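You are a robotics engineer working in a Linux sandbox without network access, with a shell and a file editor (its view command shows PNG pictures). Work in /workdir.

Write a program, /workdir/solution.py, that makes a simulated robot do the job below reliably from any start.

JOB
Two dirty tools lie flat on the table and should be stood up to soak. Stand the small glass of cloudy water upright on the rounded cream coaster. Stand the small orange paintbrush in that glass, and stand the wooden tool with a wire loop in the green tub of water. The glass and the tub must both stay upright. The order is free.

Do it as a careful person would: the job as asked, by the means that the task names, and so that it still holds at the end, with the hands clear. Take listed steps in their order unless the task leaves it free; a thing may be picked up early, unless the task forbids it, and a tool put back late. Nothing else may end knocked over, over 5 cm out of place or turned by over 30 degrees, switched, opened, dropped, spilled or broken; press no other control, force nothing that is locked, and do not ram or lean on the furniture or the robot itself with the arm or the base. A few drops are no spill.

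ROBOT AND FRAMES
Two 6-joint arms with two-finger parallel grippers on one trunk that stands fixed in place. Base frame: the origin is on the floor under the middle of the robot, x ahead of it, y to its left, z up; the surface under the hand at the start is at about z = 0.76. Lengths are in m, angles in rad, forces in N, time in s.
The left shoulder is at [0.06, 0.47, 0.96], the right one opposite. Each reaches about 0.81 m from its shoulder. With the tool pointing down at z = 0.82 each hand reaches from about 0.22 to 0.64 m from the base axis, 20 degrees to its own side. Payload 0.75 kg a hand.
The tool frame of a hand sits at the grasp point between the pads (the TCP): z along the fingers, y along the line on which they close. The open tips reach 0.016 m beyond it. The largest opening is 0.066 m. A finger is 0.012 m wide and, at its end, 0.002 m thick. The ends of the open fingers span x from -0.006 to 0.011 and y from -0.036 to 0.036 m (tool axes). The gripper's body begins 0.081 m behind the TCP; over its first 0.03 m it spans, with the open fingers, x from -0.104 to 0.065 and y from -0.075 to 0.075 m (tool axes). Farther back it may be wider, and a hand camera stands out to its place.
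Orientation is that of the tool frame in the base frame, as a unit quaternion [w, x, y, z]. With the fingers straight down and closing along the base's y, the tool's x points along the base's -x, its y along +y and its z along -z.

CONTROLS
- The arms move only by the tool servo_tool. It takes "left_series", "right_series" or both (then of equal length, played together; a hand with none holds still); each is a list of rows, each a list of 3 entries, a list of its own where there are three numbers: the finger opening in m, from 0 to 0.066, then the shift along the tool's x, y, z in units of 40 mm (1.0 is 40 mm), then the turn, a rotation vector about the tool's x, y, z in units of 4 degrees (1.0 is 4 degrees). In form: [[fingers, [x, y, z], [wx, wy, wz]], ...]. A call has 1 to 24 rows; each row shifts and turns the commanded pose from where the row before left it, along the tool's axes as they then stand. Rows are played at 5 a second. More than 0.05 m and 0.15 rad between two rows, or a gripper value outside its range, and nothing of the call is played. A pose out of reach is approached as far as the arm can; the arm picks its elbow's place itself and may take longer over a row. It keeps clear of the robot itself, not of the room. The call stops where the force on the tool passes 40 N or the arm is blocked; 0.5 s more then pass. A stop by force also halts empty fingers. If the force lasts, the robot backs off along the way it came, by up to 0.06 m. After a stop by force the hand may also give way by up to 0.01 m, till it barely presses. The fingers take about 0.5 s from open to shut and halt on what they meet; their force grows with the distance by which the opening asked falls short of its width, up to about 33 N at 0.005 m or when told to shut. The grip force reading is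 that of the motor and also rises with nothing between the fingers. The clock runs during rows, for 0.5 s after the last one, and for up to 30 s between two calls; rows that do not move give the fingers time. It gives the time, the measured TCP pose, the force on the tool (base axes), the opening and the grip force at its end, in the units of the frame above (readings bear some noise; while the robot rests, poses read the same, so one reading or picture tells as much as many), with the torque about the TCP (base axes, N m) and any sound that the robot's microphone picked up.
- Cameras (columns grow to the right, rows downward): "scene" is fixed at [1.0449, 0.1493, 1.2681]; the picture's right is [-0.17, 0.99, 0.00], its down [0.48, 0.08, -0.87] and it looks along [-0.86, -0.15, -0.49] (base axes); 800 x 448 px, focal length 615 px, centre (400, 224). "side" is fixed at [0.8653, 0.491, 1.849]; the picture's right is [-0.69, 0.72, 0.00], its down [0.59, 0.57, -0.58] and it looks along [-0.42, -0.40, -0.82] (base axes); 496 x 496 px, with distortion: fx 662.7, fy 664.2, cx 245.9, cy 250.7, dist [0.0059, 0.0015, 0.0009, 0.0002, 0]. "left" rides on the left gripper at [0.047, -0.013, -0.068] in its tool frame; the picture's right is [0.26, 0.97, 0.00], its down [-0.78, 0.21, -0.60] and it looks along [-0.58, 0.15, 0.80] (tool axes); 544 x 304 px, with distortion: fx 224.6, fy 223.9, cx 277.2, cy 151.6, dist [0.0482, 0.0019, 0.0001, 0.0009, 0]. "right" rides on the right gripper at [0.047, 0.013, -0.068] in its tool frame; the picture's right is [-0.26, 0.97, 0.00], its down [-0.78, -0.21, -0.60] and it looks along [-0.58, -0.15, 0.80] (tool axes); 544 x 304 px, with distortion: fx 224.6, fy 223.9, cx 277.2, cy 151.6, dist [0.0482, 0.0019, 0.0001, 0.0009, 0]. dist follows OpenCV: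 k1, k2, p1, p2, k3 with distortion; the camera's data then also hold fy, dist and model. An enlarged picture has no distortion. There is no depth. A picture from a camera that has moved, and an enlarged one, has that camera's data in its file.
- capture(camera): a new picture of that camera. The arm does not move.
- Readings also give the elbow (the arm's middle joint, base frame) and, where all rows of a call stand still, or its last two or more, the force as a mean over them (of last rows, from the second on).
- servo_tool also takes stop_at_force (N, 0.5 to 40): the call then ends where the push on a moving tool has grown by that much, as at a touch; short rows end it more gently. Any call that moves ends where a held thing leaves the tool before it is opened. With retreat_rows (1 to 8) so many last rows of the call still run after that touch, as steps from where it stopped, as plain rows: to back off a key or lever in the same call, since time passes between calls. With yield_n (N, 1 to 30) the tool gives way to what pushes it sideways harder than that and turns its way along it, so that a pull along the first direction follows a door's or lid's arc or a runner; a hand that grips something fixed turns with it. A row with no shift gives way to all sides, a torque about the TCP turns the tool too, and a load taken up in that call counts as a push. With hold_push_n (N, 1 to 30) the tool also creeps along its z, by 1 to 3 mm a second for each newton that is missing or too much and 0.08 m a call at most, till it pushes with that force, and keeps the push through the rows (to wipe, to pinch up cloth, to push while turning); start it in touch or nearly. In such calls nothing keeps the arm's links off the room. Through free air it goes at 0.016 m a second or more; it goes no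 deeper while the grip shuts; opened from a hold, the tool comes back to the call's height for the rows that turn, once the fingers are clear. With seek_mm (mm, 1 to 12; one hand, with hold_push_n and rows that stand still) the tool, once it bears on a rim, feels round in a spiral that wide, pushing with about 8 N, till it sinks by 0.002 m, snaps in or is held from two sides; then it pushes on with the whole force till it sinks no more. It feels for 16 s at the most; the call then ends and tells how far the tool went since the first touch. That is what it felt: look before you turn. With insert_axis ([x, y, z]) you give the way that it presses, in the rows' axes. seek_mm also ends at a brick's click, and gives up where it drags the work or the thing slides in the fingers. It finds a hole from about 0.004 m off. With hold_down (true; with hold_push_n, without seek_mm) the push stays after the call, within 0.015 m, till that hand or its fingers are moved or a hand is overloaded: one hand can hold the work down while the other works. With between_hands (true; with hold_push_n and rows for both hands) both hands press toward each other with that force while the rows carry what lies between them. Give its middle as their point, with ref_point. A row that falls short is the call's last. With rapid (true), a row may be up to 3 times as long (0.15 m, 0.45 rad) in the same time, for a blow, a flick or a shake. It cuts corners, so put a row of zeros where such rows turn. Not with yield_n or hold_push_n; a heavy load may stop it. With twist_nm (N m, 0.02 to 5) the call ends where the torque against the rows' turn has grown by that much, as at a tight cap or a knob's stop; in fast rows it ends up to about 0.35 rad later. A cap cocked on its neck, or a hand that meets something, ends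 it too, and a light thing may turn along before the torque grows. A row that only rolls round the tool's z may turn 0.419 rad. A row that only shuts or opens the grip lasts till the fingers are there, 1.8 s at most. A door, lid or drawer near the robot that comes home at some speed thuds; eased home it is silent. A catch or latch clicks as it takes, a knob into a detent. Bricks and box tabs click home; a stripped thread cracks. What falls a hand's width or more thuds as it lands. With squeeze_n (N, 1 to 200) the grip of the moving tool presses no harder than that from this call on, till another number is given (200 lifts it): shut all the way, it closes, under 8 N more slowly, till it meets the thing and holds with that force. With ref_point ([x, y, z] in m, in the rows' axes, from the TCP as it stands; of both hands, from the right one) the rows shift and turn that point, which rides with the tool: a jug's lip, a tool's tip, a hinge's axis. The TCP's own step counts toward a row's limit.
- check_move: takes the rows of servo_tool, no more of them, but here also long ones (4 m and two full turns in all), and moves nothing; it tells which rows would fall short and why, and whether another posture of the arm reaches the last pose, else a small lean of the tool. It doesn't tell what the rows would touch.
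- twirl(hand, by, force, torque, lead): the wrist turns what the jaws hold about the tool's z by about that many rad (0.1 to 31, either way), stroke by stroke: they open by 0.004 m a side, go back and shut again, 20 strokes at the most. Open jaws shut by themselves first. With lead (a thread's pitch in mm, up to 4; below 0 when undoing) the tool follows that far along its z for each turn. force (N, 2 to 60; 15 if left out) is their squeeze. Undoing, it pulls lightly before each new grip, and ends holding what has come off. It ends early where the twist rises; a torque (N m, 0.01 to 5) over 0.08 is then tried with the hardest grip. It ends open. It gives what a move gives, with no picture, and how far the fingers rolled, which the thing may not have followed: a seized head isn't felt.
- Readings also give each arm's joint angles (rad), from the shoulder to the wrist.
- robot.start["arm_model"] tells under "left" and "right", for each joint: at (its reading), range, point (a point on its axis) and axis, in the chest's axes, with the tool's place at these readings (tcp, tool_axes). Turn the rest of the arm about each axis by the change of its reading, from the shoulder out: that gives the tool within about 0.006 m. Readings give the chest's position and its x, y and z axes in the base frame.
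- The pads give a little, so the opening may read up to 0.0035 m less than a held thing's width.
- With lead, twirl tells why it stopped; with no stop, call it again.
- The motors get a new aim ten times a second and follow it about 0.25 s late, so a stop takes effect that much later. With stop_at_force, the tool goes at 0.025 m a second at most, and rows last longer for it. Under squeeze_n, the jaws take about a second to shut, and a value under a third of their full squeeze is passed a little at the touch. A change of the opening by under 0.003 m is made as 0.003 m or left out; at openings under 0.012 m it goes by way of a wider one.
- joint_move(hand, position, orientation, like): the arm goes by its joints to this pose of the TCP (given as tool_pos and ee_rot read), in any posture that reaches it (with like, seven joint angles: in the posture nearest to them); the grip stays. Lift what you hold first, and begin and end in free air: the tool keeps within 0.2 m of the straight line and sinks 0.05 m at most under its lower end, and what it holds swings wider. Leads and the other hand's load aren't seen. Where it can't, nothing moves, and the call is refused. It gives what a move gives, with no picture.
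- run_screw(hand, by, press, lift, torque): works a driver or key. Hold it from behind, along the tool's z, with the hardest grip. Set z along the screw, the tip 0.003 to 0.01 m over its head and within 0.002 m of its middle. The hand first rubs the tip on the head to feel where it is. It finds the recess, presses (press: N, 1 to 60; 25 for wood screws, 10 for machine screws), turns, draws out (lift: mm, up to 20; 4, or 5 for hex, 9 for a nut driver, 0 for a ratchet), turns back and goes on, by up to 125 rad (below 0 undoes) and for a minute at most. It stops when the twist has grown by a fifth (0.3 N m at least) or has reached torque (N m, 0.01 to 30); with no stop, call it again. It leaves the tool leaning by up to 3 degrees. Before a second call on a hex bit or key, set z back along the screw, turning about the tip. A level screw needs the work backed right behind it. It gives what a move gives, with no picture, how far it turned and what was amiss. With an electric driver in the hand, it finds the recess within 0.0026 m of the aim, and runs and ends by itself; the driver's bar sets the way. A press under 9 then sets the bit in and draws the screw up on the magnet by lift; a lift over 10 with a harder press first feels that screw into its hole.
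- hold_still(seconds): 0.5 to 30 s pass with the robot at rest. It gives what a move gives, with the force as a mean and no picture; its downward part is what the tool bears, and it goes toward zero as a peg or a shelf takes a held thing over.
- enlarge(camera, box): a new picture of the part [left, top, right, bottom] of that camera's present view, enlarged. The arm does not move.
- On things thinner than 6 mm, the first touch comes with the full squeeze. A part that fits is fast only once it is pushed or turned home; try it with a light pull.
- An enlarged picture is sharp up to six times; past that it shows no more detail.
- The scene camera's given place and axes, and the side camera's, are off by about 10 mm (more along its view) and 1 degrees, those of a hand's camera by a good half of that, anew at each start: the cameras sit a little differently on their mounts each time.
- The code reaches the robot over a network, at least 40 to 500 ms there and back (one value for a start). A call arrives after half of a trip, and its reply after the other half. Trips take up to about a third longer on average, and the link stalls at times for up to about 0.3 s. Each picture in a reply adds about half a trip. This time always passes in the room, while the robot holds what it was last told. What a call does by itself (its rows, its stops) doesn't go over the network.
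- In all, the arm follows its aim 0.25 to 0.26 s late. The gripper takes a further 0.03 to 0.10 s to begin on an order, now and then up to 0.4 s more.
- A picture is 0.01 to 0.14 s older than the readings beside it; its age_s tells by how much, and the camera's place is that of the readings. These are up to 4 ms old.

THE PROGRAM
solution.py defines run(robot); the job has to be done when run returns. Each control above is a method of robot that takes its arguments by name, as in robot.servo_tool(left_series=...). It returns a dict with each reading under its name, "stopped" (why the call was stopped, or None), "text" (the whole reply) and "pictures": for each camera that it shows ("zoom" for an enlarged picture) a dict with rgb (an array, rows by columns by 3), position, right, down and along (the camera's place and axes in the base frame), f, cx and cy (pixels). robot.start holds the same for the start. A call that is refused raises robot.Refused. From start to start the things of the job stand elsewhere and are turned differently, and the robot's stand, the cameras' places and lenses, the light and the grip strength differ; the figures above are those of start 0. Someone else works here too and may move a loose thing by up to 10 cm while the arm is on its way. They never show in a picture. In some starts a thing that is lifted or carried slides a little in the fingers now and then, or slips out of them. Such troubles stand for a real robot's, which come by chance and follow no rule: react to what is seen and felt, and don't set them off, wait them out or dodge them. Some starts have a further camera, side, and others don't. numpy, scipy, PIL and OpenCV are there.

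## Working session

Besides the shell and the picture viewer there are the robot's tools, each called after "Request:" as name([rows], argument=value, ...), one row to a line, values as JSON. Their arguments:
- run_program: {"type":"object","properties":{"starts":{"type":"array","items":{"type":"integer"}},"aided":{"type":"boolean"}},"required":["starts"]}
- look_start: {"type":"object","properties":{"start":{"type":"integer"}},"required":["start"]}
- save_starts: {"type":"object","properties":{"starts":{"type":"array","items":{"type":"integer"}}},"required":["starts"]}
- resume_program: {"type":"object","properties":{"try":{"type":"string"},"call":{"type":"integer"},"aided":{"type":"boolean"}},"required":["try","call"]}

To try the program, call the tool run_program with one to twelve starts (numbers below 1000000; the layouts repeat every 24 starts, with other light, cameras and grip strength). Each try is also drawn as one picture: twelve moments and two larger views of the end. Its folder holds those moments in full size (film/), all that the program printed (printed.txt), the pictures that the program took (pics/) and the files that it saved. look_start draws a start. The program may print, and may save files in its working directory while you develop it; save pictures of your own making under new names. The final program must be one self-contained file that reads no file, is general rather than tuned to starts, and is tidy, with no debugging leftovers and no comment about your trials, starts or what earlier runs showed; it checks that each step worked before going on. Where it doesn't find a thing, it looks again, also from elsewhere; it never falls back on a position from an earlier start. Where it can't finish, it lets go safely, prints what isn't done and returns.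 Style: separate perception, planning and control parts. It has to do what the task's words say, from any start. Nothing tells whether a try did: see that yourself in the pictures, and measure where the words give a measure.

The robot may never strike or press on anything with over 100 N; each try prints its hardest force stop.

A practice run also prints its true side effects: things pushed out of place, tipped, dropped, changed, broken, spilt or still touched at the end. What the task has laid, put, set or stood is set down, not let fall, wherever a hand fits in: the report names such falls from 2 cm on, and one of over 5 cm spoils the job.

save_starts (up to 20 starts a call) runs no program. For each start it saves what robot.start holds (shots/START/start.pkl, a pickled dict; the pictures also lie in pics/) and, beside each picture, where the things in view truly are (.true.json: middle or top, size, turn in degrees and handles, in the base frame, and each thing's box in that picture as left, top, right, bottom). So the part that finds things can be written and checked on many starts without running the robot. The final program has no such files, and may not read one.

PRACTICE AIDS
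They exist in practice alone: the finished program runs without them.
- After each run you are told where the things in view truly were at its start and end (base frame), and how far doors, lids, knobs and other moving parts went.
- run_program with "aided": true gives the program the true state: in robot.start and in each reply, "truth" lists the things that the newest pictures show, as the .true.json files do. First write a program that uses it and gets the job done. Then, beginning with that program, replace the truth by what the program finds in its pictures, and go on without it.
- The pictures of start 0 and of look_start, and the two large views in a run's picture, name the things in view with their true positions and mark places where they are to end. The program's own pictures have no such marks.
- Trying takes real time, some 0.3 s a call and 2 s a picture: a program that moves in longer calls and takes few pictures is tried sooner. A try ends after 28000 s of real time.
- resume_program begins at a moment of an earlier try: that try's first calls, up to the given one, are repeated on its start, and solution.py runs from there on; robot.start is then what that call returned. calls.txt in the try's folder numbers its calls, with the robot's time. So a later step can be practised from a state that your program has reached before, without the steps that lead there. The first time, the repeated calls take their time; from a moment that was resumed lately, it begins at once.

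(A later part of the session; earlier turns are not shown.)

Request:
run_program(starts=[147,148,149,150,151,152,153,154,155,156], aided=true)

```text
start 147: the program ran to its end; ended at 417 s after 415 calls; force stops 0; side effects: none; picture: runs/021_start147/film.png
truly, at the start (base frame, m): small glass middle [0.482, -0.057, 0.785], turned -53.0 degrees; round clay coaster middle [0.34, 0.113, 0.764], turned 82.0 degrees; small paintbrush middle [0.389, 0.011, 0.762], turned 90.0 degrees; wire loop tool middle [0.303, -0.042, 0.766], turned 31.0 degrees; clay reclaim tub middle [0.565, 0.13, 0.793], turned 137.0 degrees; clear plastic film middle [0.338, 0.251, 0.773], its own corners [[0.254, 0.321, 0.76], [0.241, 0.201, 0.76], [0.422, 0.181, 0.76], [0.436, 0.298, 0.76]], 99% lying open; clear parts tray middle [0.336, 0.245, 0.769], turned -90.0 degrees; instruction leaflet middle [0.327, 0.239, 0.76], its own corners [[0.238, 0.297, 0.76], [0.258, 0.159, 0.76], [0.416, 0.182, 0.76], [0.396, 0.32, 0.76]], 100% lying open; lid middle [0.622, 0.259, 0.88], turned -96.0 degrees; vitamin bottle middle [0.622, 0.259, 0.823], turned -96.0 degrees; clay mould tube middle [0.471, 0.445, 0.784], turned -90.0 degrees; used paper towel middle [0.294, 0.447, 0.765], its own corners [[0.246, 0.478, 0.763], [0.291, 0.39, 0.765], [0.342, 0.416, 0.763], [0.297, 0.504, 0.764]], 100% lying open; used paper towel middle [0.284, 0.471, 0.77], its own corners [[0.239, 0.533, 0.769], [0.302, 0.395, 0.768], [0.329, 0.409, 0.771], [0.266, 0.547, 0.771]], 90% lying open; clay press middle [0.488, 0.471, 0.788], turned -71.0 degrees; wheel speed dial middle [0.362, 0.531, 0.799], turned to 0.0 degrees (shut 0.0, open 180.0); cardboard box middle [0.376, 0.536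, 0.801], turned -71.0 degrees
truly, at the end (base frame, m): small glass middle [0.341, 0.109, 0.793], turned -68.0 degrees; round clay coaster middle [0.34, 0.113, 0.764], turned 82.0 degrees; small paintbrush middle [0.349, 0.115, 0.81], turned -149.0 degrees; wire loop tool middle [0.574, 0.112, 0.813], turned 105.0 degrees; clay reclaim tub middle [0.565, 0.13, 0.793], turned 137.0 degrees; wheel head middle [0.358, 0.596, 0.841], turned -90.0 degrees; wheel speed dial middle [0.362, 0.531, 0.799], turned to 0.0 degrees (shut 0.0, open 180.0); used paper towel middle [0.294, 0.447, 0.765], its own corners [[0.246, 0.478, 0.763], [0.291, 0.39, 0.765], [0.342, 0.416, 0.763], [0.297, 0.504, 0.764]], 100% lying open; used paper towel middle [0.284, 0.471, 0.77], its own corners [[0.239, 0.533, 0.769], [0.302, 0.395, 0.768], [0.329, 0.409, 0.771], [0.266, 0.547, 0.771]], 90% lying open; cardboard box middle [0.376, 0.536, 0.801], turned -71.0 degrees; splash pan middle [0.358, 0.596, 0.827], turned -79.0 degrees; clear plastic film middle [0.338, 0.251, 0.773], its own corners [[0.254, 0.321, 0.76], [0.241, 0.201, 0.76], [0.422, 0.181, 0.76], [0.436, 0.298, 0.76]], 99% lying open; clay mould tube middle [0.471, 0.445, 0.784], turned -90.0 degrees; vase shaping guide middle [0.316, 0.517, 0.767], turned -90.0 degrees; bowl shaping guide middle [0.331, 0.532, 0.767], turned -90.0 degrees; clear parts tray middle [0.336, 0.245, 0.769], turned -90.0 degrees
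truly, parts that move: wheel speed dial turns from 0 (shut) to 180 (open) degrees: 0 at the start, 0 to 0 on the way, 0 at the end; wheel spindle turns from 0 (shut) to 360 (open) degrees: -0 at the start, -0 to -0 on the way, -0 at the end
Trying again: the paintbrush is not where it was.
Trying again: the paintbrush is not in the right hand.

start 148: the program ran to its end; ended at 357 s after 364 calls; force stops 0; side effects: none; picture: runs/021_start148/film.png
truly, at the start (base frame, m): small glass middle [0.507, -0.033, 0.785], turned 37.0 degrees; round clay coaster middle [0.283, 0.115, 0.764], turned -163.0 degrees; small paintbrush middle [0.399, -0.163, 0.762], turned -57.0 degrees; wire loop tool middle [0.296, -0.12, 0.766], turned 49.0 degrees; clay reclaim tub middle [0.554, 0.142, 0.793], turned 179.0 degrees; clear plastic film middle [0.338, 0.251, 0.773], its own corners [[0.254, 0.321, 0.76], [0.241, 0.201, 0.76], [0.422, 0.181, 0.76], [0.436, 0.298, 0.76]], 99% lying open; clear parts tray middle [0.336, 0.245, 0.769], turned -90.0 degrees; instruction leaflet middle [0.327, 0.239, 0.76], its own corners [[0.238, 0.297, 0.76], [0.258, 0.159, 0.76], [0.416, 0.182, 0.76], [0.396, 0.32, 0.76]], 100% lying open; lid middle [0.622, 0.259, 0.88], turned -96.0 degrees; vitamin bottle middle [0.622, 0.259, 0.823], turned -96.0 degrees; used paper towel middle [0.294, 0.447, 0.765], its own corners [[0.246, 0.478, 0.763], [0.291, 0.39, 0.765], [0.342, 0.416, 0.763], [0.297, 0.504, 0.764]], 100% lying open; used paper towel middle [0.284, 0.471, 0.77], its own corners [[0.239, 0.533, 0.769], [0.302, 0.395, 0.768], [0.329, 0.409, 0.771], [0.266, 0.547, 0.771]], 90% lying open
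truly, at the end (base frame, m): small glass middle [0.287, 0.115, 0.793], turned 54.0 degrees; round clay coaster middle [0.283, 0.115, 0.764], turned -163.0 degrees; small paintbrush middle [0.283, 0.124, 0.81], turned -60.0 degrees; wire loop tool middle [0.574, 0.147, 0.815], turned -163.0 degrees; clay reclaim tub middle [0.554, 0.142, 0.793], turned 179.0 degrees; wheel speed dial middle [0.362, 0.531, 0.799], turned to 0.0 degrees (shut 0.0, open 180.0); wheel head middle [0.358, 0.596, 0.841], turned -90.0 degrees; used paper towel middle [0.294, 0.447, 0.765], its own corners [[0.246, 0.478, 0.763], [0.291, 0.39, 0.765], [0.342, 0.416, 0.763], [0.297, 0.504, 0.764]], 100% lying open; used paper towel middle [0.284, 0.471, 0.77], its own corners [[0.239, 0.533, 0.769], [0.302, 0.395, 0.768], [0.329, 0.409, 0.771], [0.266, 0.547, 0.771]], 90% lying open; cardboard box middle [0.376, 0.536, 0.801], turned -71.0 degrees; clear plastic film middle [0.338, 0.251, 0.773], its own corners [[0.254, 0.321, 0.76], [0.241, 0.201, 0.76], [0.422, 0.181, 0.76], [0.436, 0.298, 0.76]], 99% lying open; splash pan middle [0.358, 0.596, 0.827], turned -79.0 degrees; vase shaping guide middle [0.316, 0.517, 0.767], turned -90.0 degrees; clear parts tray middle [0.336, 0.245, 0.769], turned -90.0 degrees; bowl shaping guide middle [0.331, 0.532, 0.767], turned -90.0 degrees; instruction leaflet middle [0.327, 0.239, 0.76], its own corners [[0.238, 0.297, 0.76], [0.258, 0.159, 0.76], [0.416, 0.182, 0.76], [0.396, 0.32, 0.76]], 100% lying open
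truly, parts that move: wheel speed dial turns from 0 (shut) to 180 (open) degrees: 0 at the start, 0 to 0 on the way, 0 at the end; wheel spindle turns from 0 (shut) to 360 (open) degrees: -0 at the start, -0 to -0 on the way, -0 at the end
Trying again: the right arm stopped: stopped in row 13 (right hand): the held thing left the tool; the commanded pose is now the measured one.

start 149: the program ran to its end; ended at 382 s after 378 calls; force stops 0; side effects: none; picture: runs/021_start149/film.png
truly, at the start (base frame, m): small glass middle [0.387, -0.063, 0.785], turned -17.0 degrees; round clay coaster middle [0.292, 0.111, 0.764], turned 13.0 degrees; small paintbrush middle [0.488, -0.05, 0.762], turned -151.0 degrees; wire loop tool middle [0.25, -0.137, 0.766], turned 96.0 degrees; clay reclaim tub middle [0.42, 0.097, 0.793], turned 113.0 degrees; clear plastic film middle [0.338, 0.251, 0.773], its own corners [[0.254, 0.321, 0.76], [0.241, 0.201, 0.76], [0.422, 0.181, 0.76], [0.436, 0.298, 0.76]], 99% lying open; clear parts tray middle [0.336, 0.245, 0.769], turned -90.0 degrees; instruction leaflet middle [0.327, 0.239, 0.76], its own corners [[0.238, 0.297, 0.76], [0.258, 0.159, 0.76], [0.416, 0.182, 0.76], [0.396, 0.32, 0.76]], 100% lying open; lid middle [0.622, 0.259, 0.88], turned -96.0 degrees; vitamin bottle middle [0.622, 0.259, 0.823], turned -96.0 degrees; used paper towel middle [0.294, 0.447, 0.765], its own corners [[0.246, 0.478, 0.763], [0.291, 0.39, 0.765], [0.342, 0.416, 0.763], [0.297, 0.504, 0.764]], 100% lying open
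truly, at the end (base frame, m): small glass middle [0.29, 0.109, 0.793], turned -18.0 degrees; round clay coaster middle [0.292, 0.111, 0.764], turned 13.0 degrees; small paintbrush middle [0.299, 0.116, 0.81], turned -159.0 degrees; wire loop tool middle [0.438, 0.106, 0.814], turned -147.0 degrees; clay reclaim tub middle [0.42, 0.097, 0.793], turned 113.0 degrees; used paper towel middle [0.294, 0.447, 0.765], its own corners [[0.246, 0.478, 0.763], [0.291, 0.39, 0.765], [0.342, 0.416, 0.763], [0.297, 0.504, 0.764]], 100% lying open; wheel head middle [0.358, 0.596, 0.841], turned -90.0 degrees; used paper towel middle [0.284, 0.471, 0.77], its own corners [[0.239, 0.533, 0.769], [0.302, 0.395, 0.768], [0.329, 0.409, 0.771], [0.266, 0.547, 0.771]], 90% lying open; cardboard box middle [0.376, 0.536, 0.801], turned -71.0 degrees; splash pan middle [0.358, 0.596, 0.827], turned -79.0 degrees; clear plastic film middle [0.338, 0.251, 0.773], its own corners [[0.254, 0.321, 0.76], [0.241, 0.201, 0.76], [0.422, 0.181, 0.76], [0.436, 0.298, 0.76]], 99% lying open; vase shaping guide middle [0.316, 0.517, 0.767], turned -90.0 degrees; clear parts tray middle [0.336, 0.245, 0.769], turned -90.0 degrees; bowl shaping guide middle [0.331, 0.532, 0.767], turned -90.0 degrees; instruction leaflet middle [0.327, 0.239, 0.76], its own corners [[0.238, 0.297, 0.76], [0.258, 0.159, 0.76], [0.416, 0.182, 0.76], [0.396, 0.32, 0.76]], 100% lying open; mini pottery wheel middle [0.358, 0.596, 0.796], turned -79.0 degrees
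truly, parts that move: wheel speed dial turns from 0 (shut) to 180 (open) degrees: 0 at the start, 0 to 0 on the way, 0 at the end; wheel spindle turns from 0 (shut) to 360 (open) degrees: -0 at the start, -0 to -0 on the way, -0 at the end

start 150: the program ran to its end; ended at 321 s after 304 calls; force stops 0; side effects: none; picture: runs/021_start150/film.png
truly, at the start (base frame, m): small glass middle [0.452, -0.099, 0.785], turned -57.0 degrees; round clay coaster middle [0.386, 0.111, 0.764], turned -177.0 degrees; small paintbrush middle [0.423, -0.17, 0.762], turned -10.0 degrees; wire loop tool middle [0.303, -0.01, 0.766], turned 90.0 degrees; clay reclaim tub middle [0.518, 0.137, 0.793], turned -39.0 degrees; clear plastic film middle [0.338, 0.251, 0.773], its own corners [[0.254, 0.321, 0.76], [0.241, 0.201, 0.76], [0.422, 0.181, 0.76], [0.436, 0.298, 0.76]], 99% lying open; clear parts tray middle [0.336, 0.245, 0.769], turned -90.0 degrees; instruction leaflet middle [0.327, 0.239, 0.76], its own corners [[0.238, 0.297, 0.76], [0.258, 0.159, 0.76], [0.416, 0.182, 0.76], [0.396, 0.32, 0.76]], 100% lying open; lid middle [0.622, 0.259, 0.88], turned -96.0 degrees; vitamin bottle middle [0.622, 0.259, 0.823], turned -96.0 degrees; used paper towel middle [0.294, 0.447, 0.765], its own corners [[0.246, 0.477, 0.763], [0.292, 0.39, 0.765], [0.342, 0.416, 0.763], [0.297, 0.504, 0.764]], 100% lying open; clay mould tube middle [0.471, 0.445, 0.784], turned -90.0 degrees
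truly, at the end (base frame, m): small glass middle [0.391, 0.111, 0.793], turned -89.0 degrees; round clay coaster middle [0.386, 0.111, 0.764], turned -177.0 degrees; small paintbrush middle [0.39, 0.121, 0.81], turned -88.0 degrees; wire loop tool middle [0.524, 0.119, 0.813], turned 105.0 degrees; clay reclaim tub middle [0.518, 0.137, 0.793], turned -39.0 degrees; wheel speed dial middle [0.362, 0.531, 0.799], turned to 0.0 degrees (shut 0.0, open 180.0); wheel head middle [0.358, 0.596, 0.841], turned -90.0 degrees; used paper towel middle [0.294, 0.447, 0.765], its own corners [[0.246, 0.477, 0.763], [0.292, 0.39, 0.765], [0.342, 0.416, 0.763], [0.297, 0.504, 0.764]], 100% lying open; used paper towel middle [0.285, 0.471, 0.77], its own corners [[0.24, 0.533, 0.769], [0.302, 0.395, 0.768], [0.329, 0.409, 0.771], [0.267, 0.547, 0.771]], 90% lying open; cardboard box middle [0.376, 0.536, 0.801], turned -71.0 degrees; clay mould tube middle [0.471, 0.445, 0.784], turned -90.0 degrees; clear plastic film middle [0.338, 0.251, 0.773], its own corners [[0.254, 0.321, 0.76], [0.241, 0.201, 0.76], [0.422, 0.181, 0.76], [0.436, 0.298, 0.76]], 99% lying open; splash pan middle [0.358, 0.596, 0.827], turned -79.0 degrees; vase shaping guide middle [0.316, 0.517, 0.767], turned -90.0 degrees; clear parts tray middle [0.336, 0.245, 0.769], turned -90.0 degrees; bowl shaping guide middle [0.331, 0.531, 0.767], turned -90.0 degrees
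truly, parts that move: wheel speed dial turns from 0 (shut) to 180 (open) degrees: 0 at the start, 0 to 0 on the way, 0 at the end; wheel spindle turns from 0 (shut) to 360 (open) degrees: -0 at the start, -0 to -0 on the way, -0 at the end

start 151: the program ran to its end; ended at 410 s after 376 calls; force stops 0; side effects: none; picture: runs/021_start151/film.png
truly, at the start (base frame, m): small glass middle [0.476, -0.057, 0.785], turned 23.0 degrees; round clay coaster middle [0.34, 0.099, 0.764], turned 97.0 degrees; small paintbrush middle [0.431, -0.168, 0.762], turned 32.0 degrees; wire loop tool middle [0.247, -0.09, 0.766], turned 103.0 degrees; clay reclaim tub middle [0.555, 0.087, 0.793], turned 68.0 degrees; clear plastic film middle [0.338, 0.251, 0.773], its own corners [[0.254, 0.321, 0.76], [0.241, 0.201, 0.76], [0.422, 0.181, 0.76], [0.436, 0.298, 0.76]], 99% lying open; clear parts tray middle [0.336, 0.245, 0.769], turned -90.0 degrees; instruction leaflet middle [0.327, 0.239, 0.76], its own corners [[0.238, 0.297, 0.76], [0.258, 0.159, 0.76], [0.416, 0.182, 0.76], [0.396, 0.32, 0.76]], 100% lying open; lid middle [0.622, 0.259, 0.88], turned -96.0 degrees; vitamin bottle middle [0.622, 0.259, 0.823], turned -96.0 degrees; used paper towel middle [0.294, 0.447, 0.765], its own corners [[0.246, 0.478, 0.763], [0.291, 0.39, 0.765], [0.342, 0.416, 0.763], [0.297, 0.504, 0.764]], 100% lying open; used paper towel middle [0.284, 0.471, 0.77], its own corners [[0.239, 0.533, 0.769], [0.302, 0.395, 0.768], [0.329, 0.409, 0.771], [0.266, 0.547, 0.771]], 90% lying open; wheel speed dial middle [0.362, 0.531, 0.799], turned to 0.0 degrees (shut 0.0, open 180.0); clay press middle [0.488, 0.471, 0.788], turned -71.0 degrees; vase shaping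 guide middle [0.316, 0.517, 0.767], turned -90.0 degrees; cardboard box middle [0.376, 0.536, 0.801], turned -71.0 degrees
truly, at the end (base frame, m): small glass middle [0.342, 0.097, 0.793], turned 8.0 degrees; round clay coaster middle [0.34, 0.099, 0.764], turned 97.0 degrees; small paintbrush middle [0.341, 0.107, 0.81], turned -78.0 degrees; wire loop tool middle [0.56, 0.067, 0.815], turned 108.0 degrees; clay reclaim tub middle [0.555, 0.087, 0.793], turned 68.0 degrees; wheel speed dial middle [0.362, 0.531, 0.799], turned to 0.0 degrees (shut 0.0, open 180.0); wheel head middle [0.358, 0.596, 0.841], turned -90.0 degrees; used paper towel middle [0.294, 0.447, 0.765], its own corners [[0.246, 0.478, 0.763], [0.291, 0.39, 0.765], [0.342, 0.416, 0.763], [0.297, 0.504, 0.764]], 100% lying open; used paper towel middle [0.284, 0.471, 0.77], its own corners [[0.239, 0.533, 0.769], [0.302, 0.395, 0.768], [0.329, 0.409, 0.771], [0.266, 0.547, 0.771]], 90% lying open; cardboard box middle [0.376, 0.536, 0.801], turned -71.0 degrees; splash pan middle [0.358, 0.596, 0.827], turned -79.0 degrees; clear plastic film middle [0.338, 0.251, 0.773], its own corners [[0.254, 0.321, 0.76], [0.241, 0.201, 0.76], [0.422, 0.181, 0.76], [0.436, 0.298, 0.76]], 99% lying open; vase shaping guide middle [0.316, 0.517, 0.767], turned -90.0 degrees; clear parts tray middle [0.336, 0.245, 0.769], turned -90.0 degrees; bowl shaping guide middle [0.331, 0.532, 0.767], turned -90.0 degrees; torn foil strip middle [0.544, 0.512, 0.832], turned -90.0 degrees
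truly, parts that move: wheel speed dial turns from 0 (shut) to 180 (open) degrees: 0 at the start, 0 to 0 on the way, 0 at the end; tea light carton lid turns from 0 (shut) to 170 (open) degrees: -0 at the start, -0 to -0 on the way, -0 at the end

start 152: the program ran to its end; ended at 475 s after 379 calls; force stops 0; side effects: none; picture: runs/021_start152/film.png
truly, at the start (base frame, m): small glass middle [0.536, -0.139, 0.785], turned -151.0 degrees; round clay coaster middle [0.398, 0.067, 0.764], turned -78.0 degrees; small paintbrush middle [0.447, -0.07, 0.762], turned -109.0 degrees; wire loop tool middle [0.301, -0.165, 0.766], turned 178.0 degrees; clay reclaim tub middle [0.543, 0.09, 0.793], turned -164.0 degrees; clear plastic film middle [0.388, 0.201, 0.773], its own corners [[0.304, 0.271, 0.76], [0.291, 0.151, 0.76], [0.472, 0.131, 0.76], [0.486, 0.248, 0.76]], 99% lying open; clear parts tray middle [0.386, 0.195, 0.769], turned -90.0 degrees; instruction leaflet middle [0.377, 0.189, 0.76], its own corners [[0.288, 0.247, 0.76], [0.308, 0.109, 0.76], [0.466, 0.132, 0.76], [0.446, 0.27, 0.76]], 100% lying open
truly, at the end (base frame, m): small glass middle [0.399, 0.068, 0.793], turned -151.0 degrees; round clay coaster middle [0.398, 0.067, 0.764], turned -78.0 degrees; small paintbrush middle [0.408, 0.073, 0.81], turned -164.0 degrees; wire loop tool middle [0.564, 0.089, 0.814], turned -177.0 degrees; clay reclaim tub middle [0.543, 0.09, 0.793], turned -164.0 degrees; wheel head middle [0.408, 0.546, 0.841], turned -90.0 degrees; wheel spindle middle [0.408, 0.546, 0.832], turned to -0.0 degrees (shut 0.0, open 360.0); used paper towel middle [0.335, 0.421, 0.77], its own corners [[0.29, 0.483, 0.769], [0.352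, 0.345, 0.768], [0.379, 0.359, 0.771], [0.317, 0.497, 0.771]], 90% lying open; wheel speed dial middle [0.412, 0.481, 0.799], turned to 0.0 degrees (shut 0.0, open 180.0); used paper towel middle [0.344, 0.397, 0.765], its own corners [[0.296, 0.427, 0.763], [0.342, 0.34, 0.765], [0.392, 0.366, 0.763], [0.347, 0.454, 0.764]], 100% lying open; splash pan middle [0.408, 0.546, 0.827], turned -79.0 degrees; cardboard box middle [0.426, 0.486, 0.801], turned -71.0 degrees; vase shaping guide middle [0.366, 0.467, 0.767], turned -90.0 degrees; bowl shaping guide middle [0.381, 0.481, 0.767], turned -90.0 degrees; mini pottery wheel middle [0.408, 0.546, 0.796], turned -79.0 degrees; smeared foil scrap middle [0.291, 0.529, 0.764], its own corners [[0.269, 0.557, 0.763], [0.275, 0.497, 0.763], [0.313, 0.501, 0.763], [0.307, 0.561, 0.763]], 100% lying open
truly, parts that move: wheel speed dial turns from 0 (shut) to 180 (open) degrees: 0 at the start, 0 to 0 on the way, 0 at the end; wheel spindle turns from 0 (shut) to 360 (open) degrees: -0 at the start, -0 to -0 on the way, -0 at the end

start 153: the program ran to its end; ended at 335 s after 308 calls; force stops 0; side effects: none; picture: runs/021_start153/film.png
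truly, at the start (base frame, m): small glass middle [0.548, -0.192, 0.785], turned -99.0 degrees; round clay coaster middle [0.328, -0.02, 0.764], turned -117.0 degrees; small paintbrush middle [0.498, -0.269, 0.762], turned 59.0 degrees; wire loop tool middle [0.316, -0.309, 0.766], turned 5.0 degrees; clay reclaim tub middle [0.556, 0.056, 0.793], turned -19.0 degrees; clear plastic film middle [0.388, 0.101, 0.773], its own corners [[0.304, 0.171, 0.76], [0.291, 0.051, 0.76], [0.472, 0.031, 0.76], [0.486, 0.148, 0.76]], 99% lying open; clear parts tray middle [0.386, 0.095, 0.769], turned -90.0 degrees; instruction leaflet middle [0.377, 0.089, 0.76], its own corners [[0.288, 0.147, 0.76], [0.308, 0.009, 0.76], [0.466, 0.032, 0.76], [0.446, 0.17, 0.76]], 100% lying open; lid middle [0.672, 0.109, 0.88], turned -96.0 degrees; used paper towel middle [0.344, 0.297, 0.765], its own corners [[0.296, 0.327, 0.763], [0.342, 0.24, 0.765], [0.392, 0.266, 0.763], [0.347, 0.354, 0.764]], 100% lying open; vitamin bottle middle [0.672, 0.109, 0.823], turned -96.0 degrees; used paper towel middle [0.335, 0.321, 0.77], its own corners [[0.29, 0.383, 0.769], [0.352, 0.245, 0.768], [0.379, 0.259, 0.771], [0.317, 0.397, 0.771]], 90% lying open; wheel speed dial middle [0.412, 0.381, 0.799], turned to 0.0 degrees (shut 0.0, open 180.0); vase shaping guide middle [0.366, 0.367, 0.767], turned -90.0 degrees; cardboard box middle [0.426, 0.386, 0.801], turned -71.0 degrees; clay press middle [0.538, 0.321, 0.788], turned -71.0 degrees
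truly, at the end (base frame, m): small glass middle [0.33, -0.019, 0.793], turned -99.0 degrees; round clay coaster middle [0.328, -0.02, 0.764], turned -118.0 degrees; small paintbrush middle [0.324, -0.011, 0.81], turned -40.0 degrees; wire loop tool middle [0.571, 0.066, 0.813], turned -147.0 degrees; clay reclaim tub middle [0.555, 0.055, 0.793], turned -19.0 degrees; wheel head middle [0.408, 0.446, 0.841], turned -90.0 degrees; splash pan middle [0.408, 0.446, 0.827], turned -79.0 degrees; wheel speed dial middle [0.412, 0.381, 0.799], turned to 0.0 degrees (shut 0.0, open 180.0); mini pottery wheel middle [0.408, 0.446, 0.796], turned -79.0 degrees; cardboard box middle [0.426, 0.386, 0.801], turned -71.0 degrees; vase shaping guide middle [0.366, 0.367, 0.767], turned -90.0 degrees; used paper towel middle [0.335, 0.321, 0.77], its own corners [[0.29, 0.383, 0.769], [0.352, 0.245, 0.768], [0.379, 0.259, 0.771], [0.317, 0.397, 0.771]], 90% lying open; bowl shaping guide middle [0.381, 0.381, 0.767], turned -90.0 degrees; smeared foil scrap middle [0.291, 0.429, 0.764], its own corners [[0.269, 0.457, 0.763], [0.275, 0.397, 0.763], [0.313, 0.401, 0.763], [0.307, 0.461, 0.763]], 100% lying open; clay comb middle [0.34, 0.444, 0.764], turned -90.0 degrees; used paper towel middle [0.344, 0.297, 0.765], its own corners [[0.296, 0.327, 0.763], [0.342, 0.24, 0.765], [0.392, 0.266, 0.763], [0.347, 0.354, 0.764]], 100% lying open
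truly, parts that move: wheel speed dial turns from 0 (shut) to 180 (open) degrees: 0 at the start, 0 to 0 on the way, 0 at the end; wheel spindle turns from 0 (shut) to 360 (open) degrees: -0 at the start, -0 to -0 on the way, -0 at the end

start 154: the program ran to its end; ended at 356 s after 301 calls; force stops 0; side effects: none; picture: runs/021_start154/film.png
truly, at the start (base frame, m): small glass middle [0.468, 0.017, 0.785], turned 50.0 degrees; round clay coaster middle [0.352, -0.001, 0.764], turned 115.0 degrees; small paintbrush middle [0.376, -0.086, 0.762], turned -2.0 degrees; wire loop tool middle [0.23, -0.112, 0.766], turned -94.0 degrees; clay reclaim tub middle [0.57, 0.117, 0.793], turned 114.0 degrees; clear plastic film middle [0.338, 0.251, 0.773], its own corners [[0.254, 0.321, 0.76], [0.241, 0.201, 0.76], [0.422, 0.181, 0.76], [0.436, 0.298, 0.76]], 99% lying open; clear parts tray middle [0.336, 0.245, 0.769], turned -90.0 degrees; instruction leaflet middle [0.327, 0.239, 0.76], its own corners [[0.238, 0.297, 0.76], [0.258, 0.159, 0.76], [0.416, 0.182, 0.76], [0.396, 0.32, 0.76]], 100% lying open; lid middle [0.622, 0.259, 0.88], turned -96.0 degrees; vitamin bottle middle [0.622, 0.259, 0.823], turned -96.0 degrees; used paper towel middle [0.294, 0.447, 0.765], its own corners [[0.246, 0.477, 0.763], [0.292, 0.39, 0.765], [0.342, 0.416, 0.763], [0.297, 0.504, 0.764]], 100% lying open; clay mould tube middle [0.471, 0.445, 0.784], turned -90.0 degrees; used paper towel middle [0.285, 0.471, 0.77], its own corners [[0.24, 0.533, 0.769], [0.302, 0.395, 0.768], [0.329, 0.409, 0.771], [0.267, 0.547, 0.771]], 90% lying open
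truly, at the end (base frame, m): small glass middle [0.355, -0.002, 0.793], turned 50.0 degrees; round clay coaster middle [0.352, -0.001, 0.764], turned 115.0 degrees; small paintbrush middle [0.348, 0.006, 0.81], turned -56.0 degrees; wire loop tool middle [0.589, 0.116, 0.813], turned 180.0 degrees; clay reclaim tub middle [0.57, 0.117, 0.793], turned 114.0 degrees; wheel speed dial middle [0.362, 0.531, 0.799], turned to 0.0 degrees (shut 0.0, open 180.0); used paper towel middle [0.294, 0.447, 0.765], its own corners [[0.246, 0.477, 0.763], [0.292, 0.39, 0.765], [0.342, 0.416, 0.763], [0.297, 0.504, 0.764]], 100% lying open; wheel head middle [0.358, 0.596, 0.841], turned -90.0 degrees; used paper towel middle [0.285, 0.471, 0.77], its own corners [[0.24, 0.533, 0.769], [0.302, 0.395, 0.768], [0.329, 0.409, 0.771], [0.267, 0.547, 0.771]], 90% lying open; cardboard box middle [0.376, 0.536, 0.801], turned -71.0 degrees; clear plastic film middle [0.338, 0.251, 0.773], its own corners [[0.254, 0.321, 0.76], [0.241, 0.201, 0.76], [0.422, 0.181, 0.76], [0.436, 0.298, 0.76]], 99% lying open; splash pan middle [0.358, 0.596, 0.827], turned -79.0 degrees; clay mould tube middle [0.471, 0.445, 0.784], turned -90.0 degrees; vase shaping guide middle [0.316, 0.517, 0.767], turned -90.0 degrees; clear parts tray middle [0.336, 0.245, 0.769], turned -90.0 degrees; bowl shaping guide middle [0.331, 0.531, 0.767], turned -90.0 degrees
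truly, parts that move: wheel speed dial turns from 0 (shut) to 180 (open) degrees: 0 at the start, 0 to 0 on the way, 0 at the end; tea light carton lid turns from 0 (shut) to 170 (open) degrees: -0 at the start, -0 to -0 on the way, -0 at the end

start 155: the program ran to its end; ended at 515 s after 562 calls; force stops 0; side effects: none; picture: runs/021_start155/film.png
truly, at the start (base frame, m): small glass middle [0.402, 0.047, 0.785], turned 15.0 degrees; round clay coaster middle [0.229, 0.0, 0.764], turned -85.0 degrees; small paintbrush middle [0.525, -0.154, 0.762], turned -158.0 degrees; wire loop tool middle [0.446, -0.114, 0.766], turned 89.0 degrees; clay reclaim tub middle [0.51, 0.075, 0.793], turned -109.0 degrees; clear plastic film middle [0.338, 0.251, 0.773], its own corners [[0.254, 0.321, 0.76], [0.241, 0.201, 0.76], [0.422, 0.181, 0.76], [0.436, 0.298, 0.76]], 99% lying open; clear parts tray middle [0.336, 0.245, 0.769], turned -90.0 degrees; instruction leaflet middle [0.327, 0.239, 0.76], its own corners [[0.238, 0.297, 0.76], [0.258, 0.159, 0.76], [0.416, 0.182, 0.76], [0.396, 0.32, 0.76]], 100% lying open; lid middle [0.622, 0.259, 0.88], turned -96.0 degrees
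truly, at the end (base frame, m): small glass middle [0.228, -0.003, 0.793], turned -12.0 degrees; round clay coaster middle [0.229, 0.0, 0.764], turned -85.0 degrees; small paintbrush middle [0.223, 0.006, 0.81], turned -65.0 degrees; wire loop tool middle [0.53, 0.083, 0.814], turned -155.0 degrees; clay reclaim tub middle [0.51, 0.075, 0.793], turned -109.0 degrees; wheel speed dial middle [0.362, 0.531, 0.799], turned to 0.0 degrees (shut 0.0, open 180.0); used paper towel middle [0.294, 0.447, 0.765], its own corners [[0.246, 0.478, 0.763], [0.291, 0.39, 0.765], [0.342, 0.416, 0.763], [0.297, 0.504, 0.764]], 100% lying open; wheel head middle [0.358, 0.596, 0.841], turned -90.0 degrees; used paper towel middle [0.284, 0.471, 0.77], its own corners [[0.239, 0.533, 0.769], [0.302, 0.395, 0.768], [0.329, 0.409, 0.771], [0.266, 0.547, 0.771]], 90% lying open; cardboard box middle [0.376, 0.536, 0.801], turned -71.0 degrees; clear plastic film middle [0.338, 0.251, 0.773], its own corners [[0.254, 0.321, 0.76], [0.241, 0.201, 0.76], [0.422, 0.181, 0.76], [0.436, 0.298, 0.76]], 99% lying open; splash pan middle [0.358, 0.596, 0.827], turned -79.0 degrees; vase shaping guide middle [0.316, 0.517, 0.767], turned -90.0 degrees; clear parts tray middle [0.336, 0.245, 0.769], turned -90.0 degrees; bowl shaping guide middle [0.331, 0.532, 0.767], turned -90.0 degrees; instruction leaflet middle [0.327, 0.239, 0.76], its own corners [[0.238, 0.297, 0.76], [0.258, 0.159, 0.76], [0.416, 0.182, 0.76], [0.396, 0.32, 0.76]], 100% lying open
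truly, parts that move: wheel speed dial turns from 0 (shut) to 180 (open) degrees: 0 at the start, 0 to 0 on the way, 0 at the end; wheel spindle turns from 0 (shut) to 360 (open) degrees: -0 at the start, -0 to -0 on the way, -0 at the end
Trying again: the paintbrush is not where it was.
Trying again: the right arm stopped: stopped in row 9 (right hand): the held thing left the tool; the commanded pose is now the measured one.

start 156: the program ran to its end; ended at 363 s after 322 calls; force stops 0; side effects: none; picture: runs/021_start156/film.png
truly, at the start (base frame, m): small glass middle [0.587, -0.118, 0.785], turned -62.0 degrees; round clay coaster middle [0.418, 0.069, 0.764], turned 150.0 degrees; small paintbrush middle [0.46, -0.045, 0.762], turned -81.0 degrees; wire loop tool middle [0.311, -0.036, 0.766], turned -163.0 degrees; clay reclaim tub middle [0.638, 0.101, 0.793], turned 91.0 degrees; clear plastic film middle [0.388, 0.201, 0.773], its own corners [[0.304, 0.271, 0.76], [0.291, 0.151, 0.76], [0.472, 0.131, 0.76], [0.486, 0.248, 0.76]], 99% lying open; clear parts tray middle [0.386, 0.195, 0.769], turned -90.0 degrees; instruction leaflet middle [0.377, 0.189, 0.76], its own corners [[0.288, 0.247, 0.76], [0.308, 0.109, 0.76], [0.466, 0.132, 0.76], [0.446, 0.27, 0.76]], 100% lying open; lid middle [0.672, 0.209, 0.88], turned -96.0 degrees; used paper towel middle [0.344, 0.397, 0.765], its own corners [[0.296, 0.427, 0.763], [0.342, 0.34, 0.765], [0.392, 0.366, 0.763], [0.347, 0.454, 0.764]], 100% lying open; used paper towel middle [0.335, 0.421, 0.77], its own corners [[0.29, 0.483, 0.769], [0.352, 0.345, 0.768], [0.379, 0.359, 0.771], [0.317, 0.497, 0.771]], 90% lying open; vitamin bottle middle [0.672, 0.209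, 0.823], turned -96.0 degrees; wheel speed dial middle [0.412, 0.481, 0.799], turned to 0.0 degrees (shut 0.0, open 180.0); vase shaping guide middle [0.366, 0.467, 0.767], turned -90.0 degrees; cardboard box middle [0.426, 0.486, 0.801], turned -71.0 degrees; bowl shaping guide middle [0.381, 0.481, 0.767], turned -90.0 degrees
truly, at the end (base frame, m): small glass middle [0.422, 0.067, 0.793], turned -44.0 degrees; round clay coaster middle [0.418, 0.069, 0.764], turned 150.0 degrees; small paintbrush middle [0.43, 0.072, 0.81], turned -145.0 degrees; wire loop tool middle [0.633, 0.109, 0.813], turned 13.0 degrees; clay reclaim tub middle [0.652, 0.112, 0.793], turned 108.0 degrees; wheel head middle [0.408, 0.546, 0.841], turned -90.0 degrees; wheel speed dial middle [0.412, 0.481, 0.799], turned to 0.0 degrees (shut 0.0, open 180.0); wheel spindle middle [0.408, 0.546, 0.832], turned to -0.0 degrees (shut 0.0, open 360.0); used paper towel middle [0.335, 0.421, 0.77], its own corners [[0.29, 0.483, 0.769], [0.352, 0.345, 0.768], [0.379, 0.359, 0.771], [0.317, 0.497, 0.771]], 90% lying open; splash pan middle [0.408, 0.546, 0.827], turned -79.0 degrees; used paper towel middle [0.344, 0.397, 0.765], its own corners [[0.296, 0.427, 0.763], [0.342, 0.34, 0.765], [0.392, 0.366, 0.763], [0.347, 0.454, 0.764]], 100% lying open; cardboard box middle [0.426, 0.486, 0.801], turned -71.0 degrees; vase shaping guide middle [0.366, 0.467, 0.767], turned -90.0 degrees; bowl shaping guide middle [0.381, 0.481, 0.767], turned -90.0 degrees; mini pottery wheel middle [0.408, 0.546, 0.796], turned -79.0 degrees; smeared foil scrap middle [0.291, 0.529, 0.764], its own corners [[0.269, 0.557, 0.763], [0.275, 0.497, 0.763], [0.313, 0.501, 0.763], [0.307, 0.561, 0.763]], 100%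 lying open
truly, parts that move: wheel speed dial turns from 0 (shut) to 180 (open) degrees: 0 at the start, 0 to 0 on the way, 0 at the end; wheel spindle turns from 0 (shut) to 360 (open) degrees: -0 at the start, -0 to -0 on the way, -0 at the end; tea light carton lid turns from 0 (shut) to 170 (open) degrees: -0 at the start, -0 to -0 on the way, -0 at the end
```

```bash
cd /workdir/dev; python3 an.py 021; cat n.sh; ./n.sh 021_start156 . 200 | cut -c1-200 | tail -70
```

```text
021_start147  gr wl pr pr pr
     241 paintbrush [71. 54. 0.]
     246 LET_GO the paintbrush is not where it was
     314 LET_GO the paintbrush is not in the right hand
021_start148  gr gl pr wl
     120 LET_GO the right arm stopped: stopped in row 13 (right hand)
     219 wire loop tool [6. 29. -1.]
     220 wire loop tool [15. 41. 0.]
021_start149  gr wr pr~ pl
     339 L40 hand paint cert 2.15 shift [0.9 0.1 5.8] 11.57 err [5. 0.5 -2.1] 2.00
021_start150  gr pr wl
021_start151  gr pr wr~ wl
     351 L43 hand wire cert 2.90 shift [-12. 0.6 0.1] 0.64 err [-1. -4.5 9.2] 1.37
021_start152  gr pr wr~ wl
021_start153  gr pr wr
     282 L34 hand wire cert 3.75 shift [5.4 -0.9 -6.8] 13.51 err [2.3 -7.8 3.7] 0.58
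021_start154  gl wl pr
     211 L22 hand wire cert 2.41 shift [-12. 1.1 -1.6] 1.06 err [8.7 2.5 10.9] 1.81
021_start155  gl pr wr wr pr~ pr
     170 paintbrush [64. -17. 0.]
     174 LET_GO the paintbrush is not where it was
     248 LET_GO the right arm stopped: stopped in row 9 (right hand):
     390 L48 hand paint cert 1.93 shift [3.6 0.3 2.1] 14.93 err [1.1 3.1 2.1] 21.99
     430 lowered False off [1.8 1.5 6.7] fz 10.60
     446 lowered False off [2. 2.3 6.2] fz 18.70
     461 touched [2.5 0.5 4.6] fz 7.00
     516 L61 hand paint cert 2.56 shift [0.1 -1. 9.5] 17.32 err [2.9 0.7 -14.] 17.70
     523 L62 hand paint cert 4.41 shift [2.3 1.3 -10.6] 17.30 err [-0.4 1.4 -0.9] 1.29
021_start156  gr pl wl
     271 clay reclaim tub [14. 11. 0.]
     277 L32 hand wire cert 2.38 shift [-4.5 -1.1 42.4] 42.11 err [-5.2 5. 1.9] 3.05
#!/bin/bash
# n.sh run [grep pattern] : compact notes
grep -E "${2:-.}" /workdir/runs/$1/notes.txt | sed 's/  */ /g; s/\[ /[/g; s/ \]/]/g' | cut -c1-130 | head -${3:-45}
[98 112s] fit {'scene': 1, 'side': 1, 'left': 7, 'right': 7}
[98 112s] L0 wide tub nv 16 cert 1.87 at [632. 104.5 792.5] err [-6. 3.5 0.] 0.00
[98 112s] L1 wide coast nv 16 cert 1.86 at [412.9 70.6 764.] err [-5.1 1.6 0.] 0.00
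[98 112s] L2 wide glass nv 16 cert 2.79 at [583. -114. 785.] err [-4. 4. 0.] 0.00
[98 112s] L3 wide wire nv 16 cert 2.09 at [307.5 -34.7 766.] err [-3.5 1.3 0.] 2.19
[98 112s] L4 wide paint nv 16 cert 2.06 at [455.2 -42.1 762.7] err [-4.8 2.9 0.] 0.92
[98 112s] MOVE glass right cost 0.88 (0.581 -0.116 0.796 45 25) grip 0.036
[105 136s] L5 near glass nv 4 cert 2.48 shift [-0.2 -0.6 0.] err [-4.2 3.4 0.] 0.00
[111 140s] L6 near glass nv 4 cert 2.59 shift [0.1 0.2 0.] err [-4.1 3.6 0.] 0.00
[116 150s] gripped w 41.30 fz 0.10
[122 153s] L7 hand glass nv 4 cert 2.73 shift [-3.5 -0.4 -3.] 1.27 err [-4.8 3.6 0.1] 1.48
[129 160s] L8 hand glass nv 4 cert 2.40 shift [-1.1 -0.3 -2.4] 0.97 err [-5.2 2.1 0.4] 1.17
[129 160s] L9 near coast nv 4 cert 1.42 shift [0.7 -0.4 0.] err [-4.4 1.2 0.] 0.00
[135 166s] L10 hand glass nv 4 cert 2.04 shift [0.3 0.9 -0.7] 0.73 err [-6.4 2. 0.5] 1.55
[135 166s] L11 near coast nv 4 cert 1.35 shift [0. -0.2 0.] err [-4.4 1. 0.] 0.00
[138 171s] lower (0.412 0.066 0.797 60 25) lean 0.53
[141 175s] touched [1.5 -1.2 0.4] fz 6.40
[141 175s] lowered True off [1.5 -1.2 0.4] fz 6.40
[151 190s] L12 near tub nv 4 cert 1.76 shift [-0.5 -0.7 0.] err [-6.5 2.9 0.] 0.00
[155 190s] L13 near coast nv 4 cert 1.24 shift [-0.7 1.1 0.] err [-5.1 2.1 0.] 0.00
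[159 190s] L14 near glass nv 4 cert 1.61 shift [-0.5 0.5 -0.4] err [-7.1 2.2 0.] 0.00
[163 190s] L15 near wire nv 4 cert 1.95 shift [-2.3 0.8 0.] err [-5.8 2.1 0.] 0.31
[167 190s] L16 near paint nv 4 cert 1.75 shift [-0.7 0.6 0.] err [-5.5 3.5 0.] 1.62
[167 190s] MOVE paint left cost 1.54 (0.449 -0.010 0.777 101 -16) grip 0.076
[175 212s] L17 near paint nv 4 cert 1.95 shift [0.2 0.3 0.] err [-5.2 3.8 0.] 2.26
[181 217s] L18 near paint nv 4 cert 1.80 shift [-0.2 0.1 0.] err [-5.4 3.8 0.] 2.24
[192 229s] touched [0.6 -2.2 -1.6] fz 2.70
[193 232s] gripped w 4.20 fz 3.60
[199 236s] L19 hand paint nv 4 cert 2.30 shift [-1.8 -1.1 -1.4] 0.83 err [-4.8 4.1 -0.7] 1.11
[207 246s] L20 hand paint nv 4 cert 3.95 shift [0.4 1.8 2.2] 1.65 err [-6.8 3.5 -0.7] 0.05
[207 246s] L21 near glass nv 4 cert 2.27 shift [0.8 0.5 0.] err [-6.3 2.7 0.] 0.00
[208 250s] lower (0.427 0.075 0.851 31 50) lean 23.00
[214 254s] L22 hand paint nv 4 cert 4.16 shift [-1.1 -0.4 -0.1] 0.98 err [-6.6 2.5 -0.4] 0.91
[214 254s] L23 near glass nv 4 cert 2.15 shift [-0.2 -0.9 0.] err [-6.5 1.8 0.] 0.00
[214 254s] lowered True off [0.2 -0.7 0.6] fz 3.40
[215 259s] MOVED small paintbrush [-5. -1. -8.] since 214
[224 271s] L24 near tub nv 4 cert 1.77 shift [-0.1 0.3 0.] err [-6.6 3.2 0.] 0.00
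[228 271s] L25 near coast nv 4 cert 1.39 shift [0.4 -0.2 0.] err [-4.7 1.9 0.] 0.00
[232 271s] L26 near glass nv 4 cert 1.81 shift [-0.1 -0.3 0.] err [-6.5 1.5 0.] 0.00
[236 271s] L27 near wire nv 4 cert 1.95 shift [2.5 0.6 0.] err [-3.3 2.7 0.] 0.40
[240 271s] L28 near paint nv 4 cert 1.86 shift [-4.1 -1.4 -7.5] err [-5.8 2.1 0.1] 2.23
[240 271s] MOVE wire left cost 1.90 (0.349 -0.020 0.776 17 0) grip 0.115
[247 288s] L29 near wire nv 4 cert 1.96 shift [-0.8 0.1 0.] err [-4.1 2.7 0.] 0.77
[253 292s] L30 near wire nv 4 cert 2.10 shift [1.7 0.4 0.] err [-2.5 3.2 0.] 1.06
[262 303s] touched [0.5 -0.5 -1.9] fz 3.30
[263 305s] gripped w 9.10 fz 5.40
[269 309s] L31 hand wire nv 4 cert 2.64 shift [1. -0.3 -1.5] 0.81 err [-1.7 2.2 -0.5] 1.04
[271 318s] MOVED clay reclaim tub [14. 11. 0.] since 270
[277 319s] L32 hand wire nv 4 cert 2.38 shift [-4.5 -1.1 42.4] 42.11 err [-5.2 5. 1.9] 3.05
[277 319s] L33 near tub nv 4 cert 1.68 shift [13.5 12.3 0.] err [-7.1 4.5 0.] 0.00
[284 325s] L34 hand wire nv 4 cert 2.35 shift [1.4 0.5 0.5] 2.17 err [-6.1 3.9 2.2] 2.66
[284 325s] L35 near tub nv 4 cert 1.71 shift [-0.2 -0.6 0.] err [-7.3 4. 0.] 0.00
[288 331s] lower (0.569 0.095 0.879 16 80) lean 29.00
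[296 338s] L36 hand wire nv 4 cert 2.28 shift [-4. -0.4 0.1] 3.33 err [-7.3 4.4 4.3] 2.18
[296 338s] L37 near tub nv 4 cert 1.62 shift [-0.1 0.1 0.] err [-7.4 4. 0.] 0.00
[296 338s] lowered True off [-0.4 1.3 -3.4] fz -7.60
[297 342s] MOVED wire loop tool [15. 5. -13.] since 296
[306 356s] L38 near tub nv 4 cert 1.66 shift [-1.3 -2. 0.] err [-8.7 2.1 0.] 0.00
[310 356s] L39 near coast nv 4 cert 1.39 shift [0. -0. 0.] err [-4.7 1.9 0.] 0.00
[314 356s] L40 near glass nv 4 cert 1.83 shift [-0.1 -0. 0.] err [-6.7 1.5 0.] 0.00
[318 356s] L41 near wire nv 4 cert 1.68 shift [12.2 4.4 -11.9] err [-10.1 3.7 5.4] 2.00
[322 356s] L42 near paint nv 4 cert 1.86 shift [0.2 0.1 0.3] err [-5.6 2.2 0.5] 2.14
[322 356s] end [('glass', 0), ('clay ', 0), ('paint', 61), ('oop t', 138), ('eclai', 0)]
```

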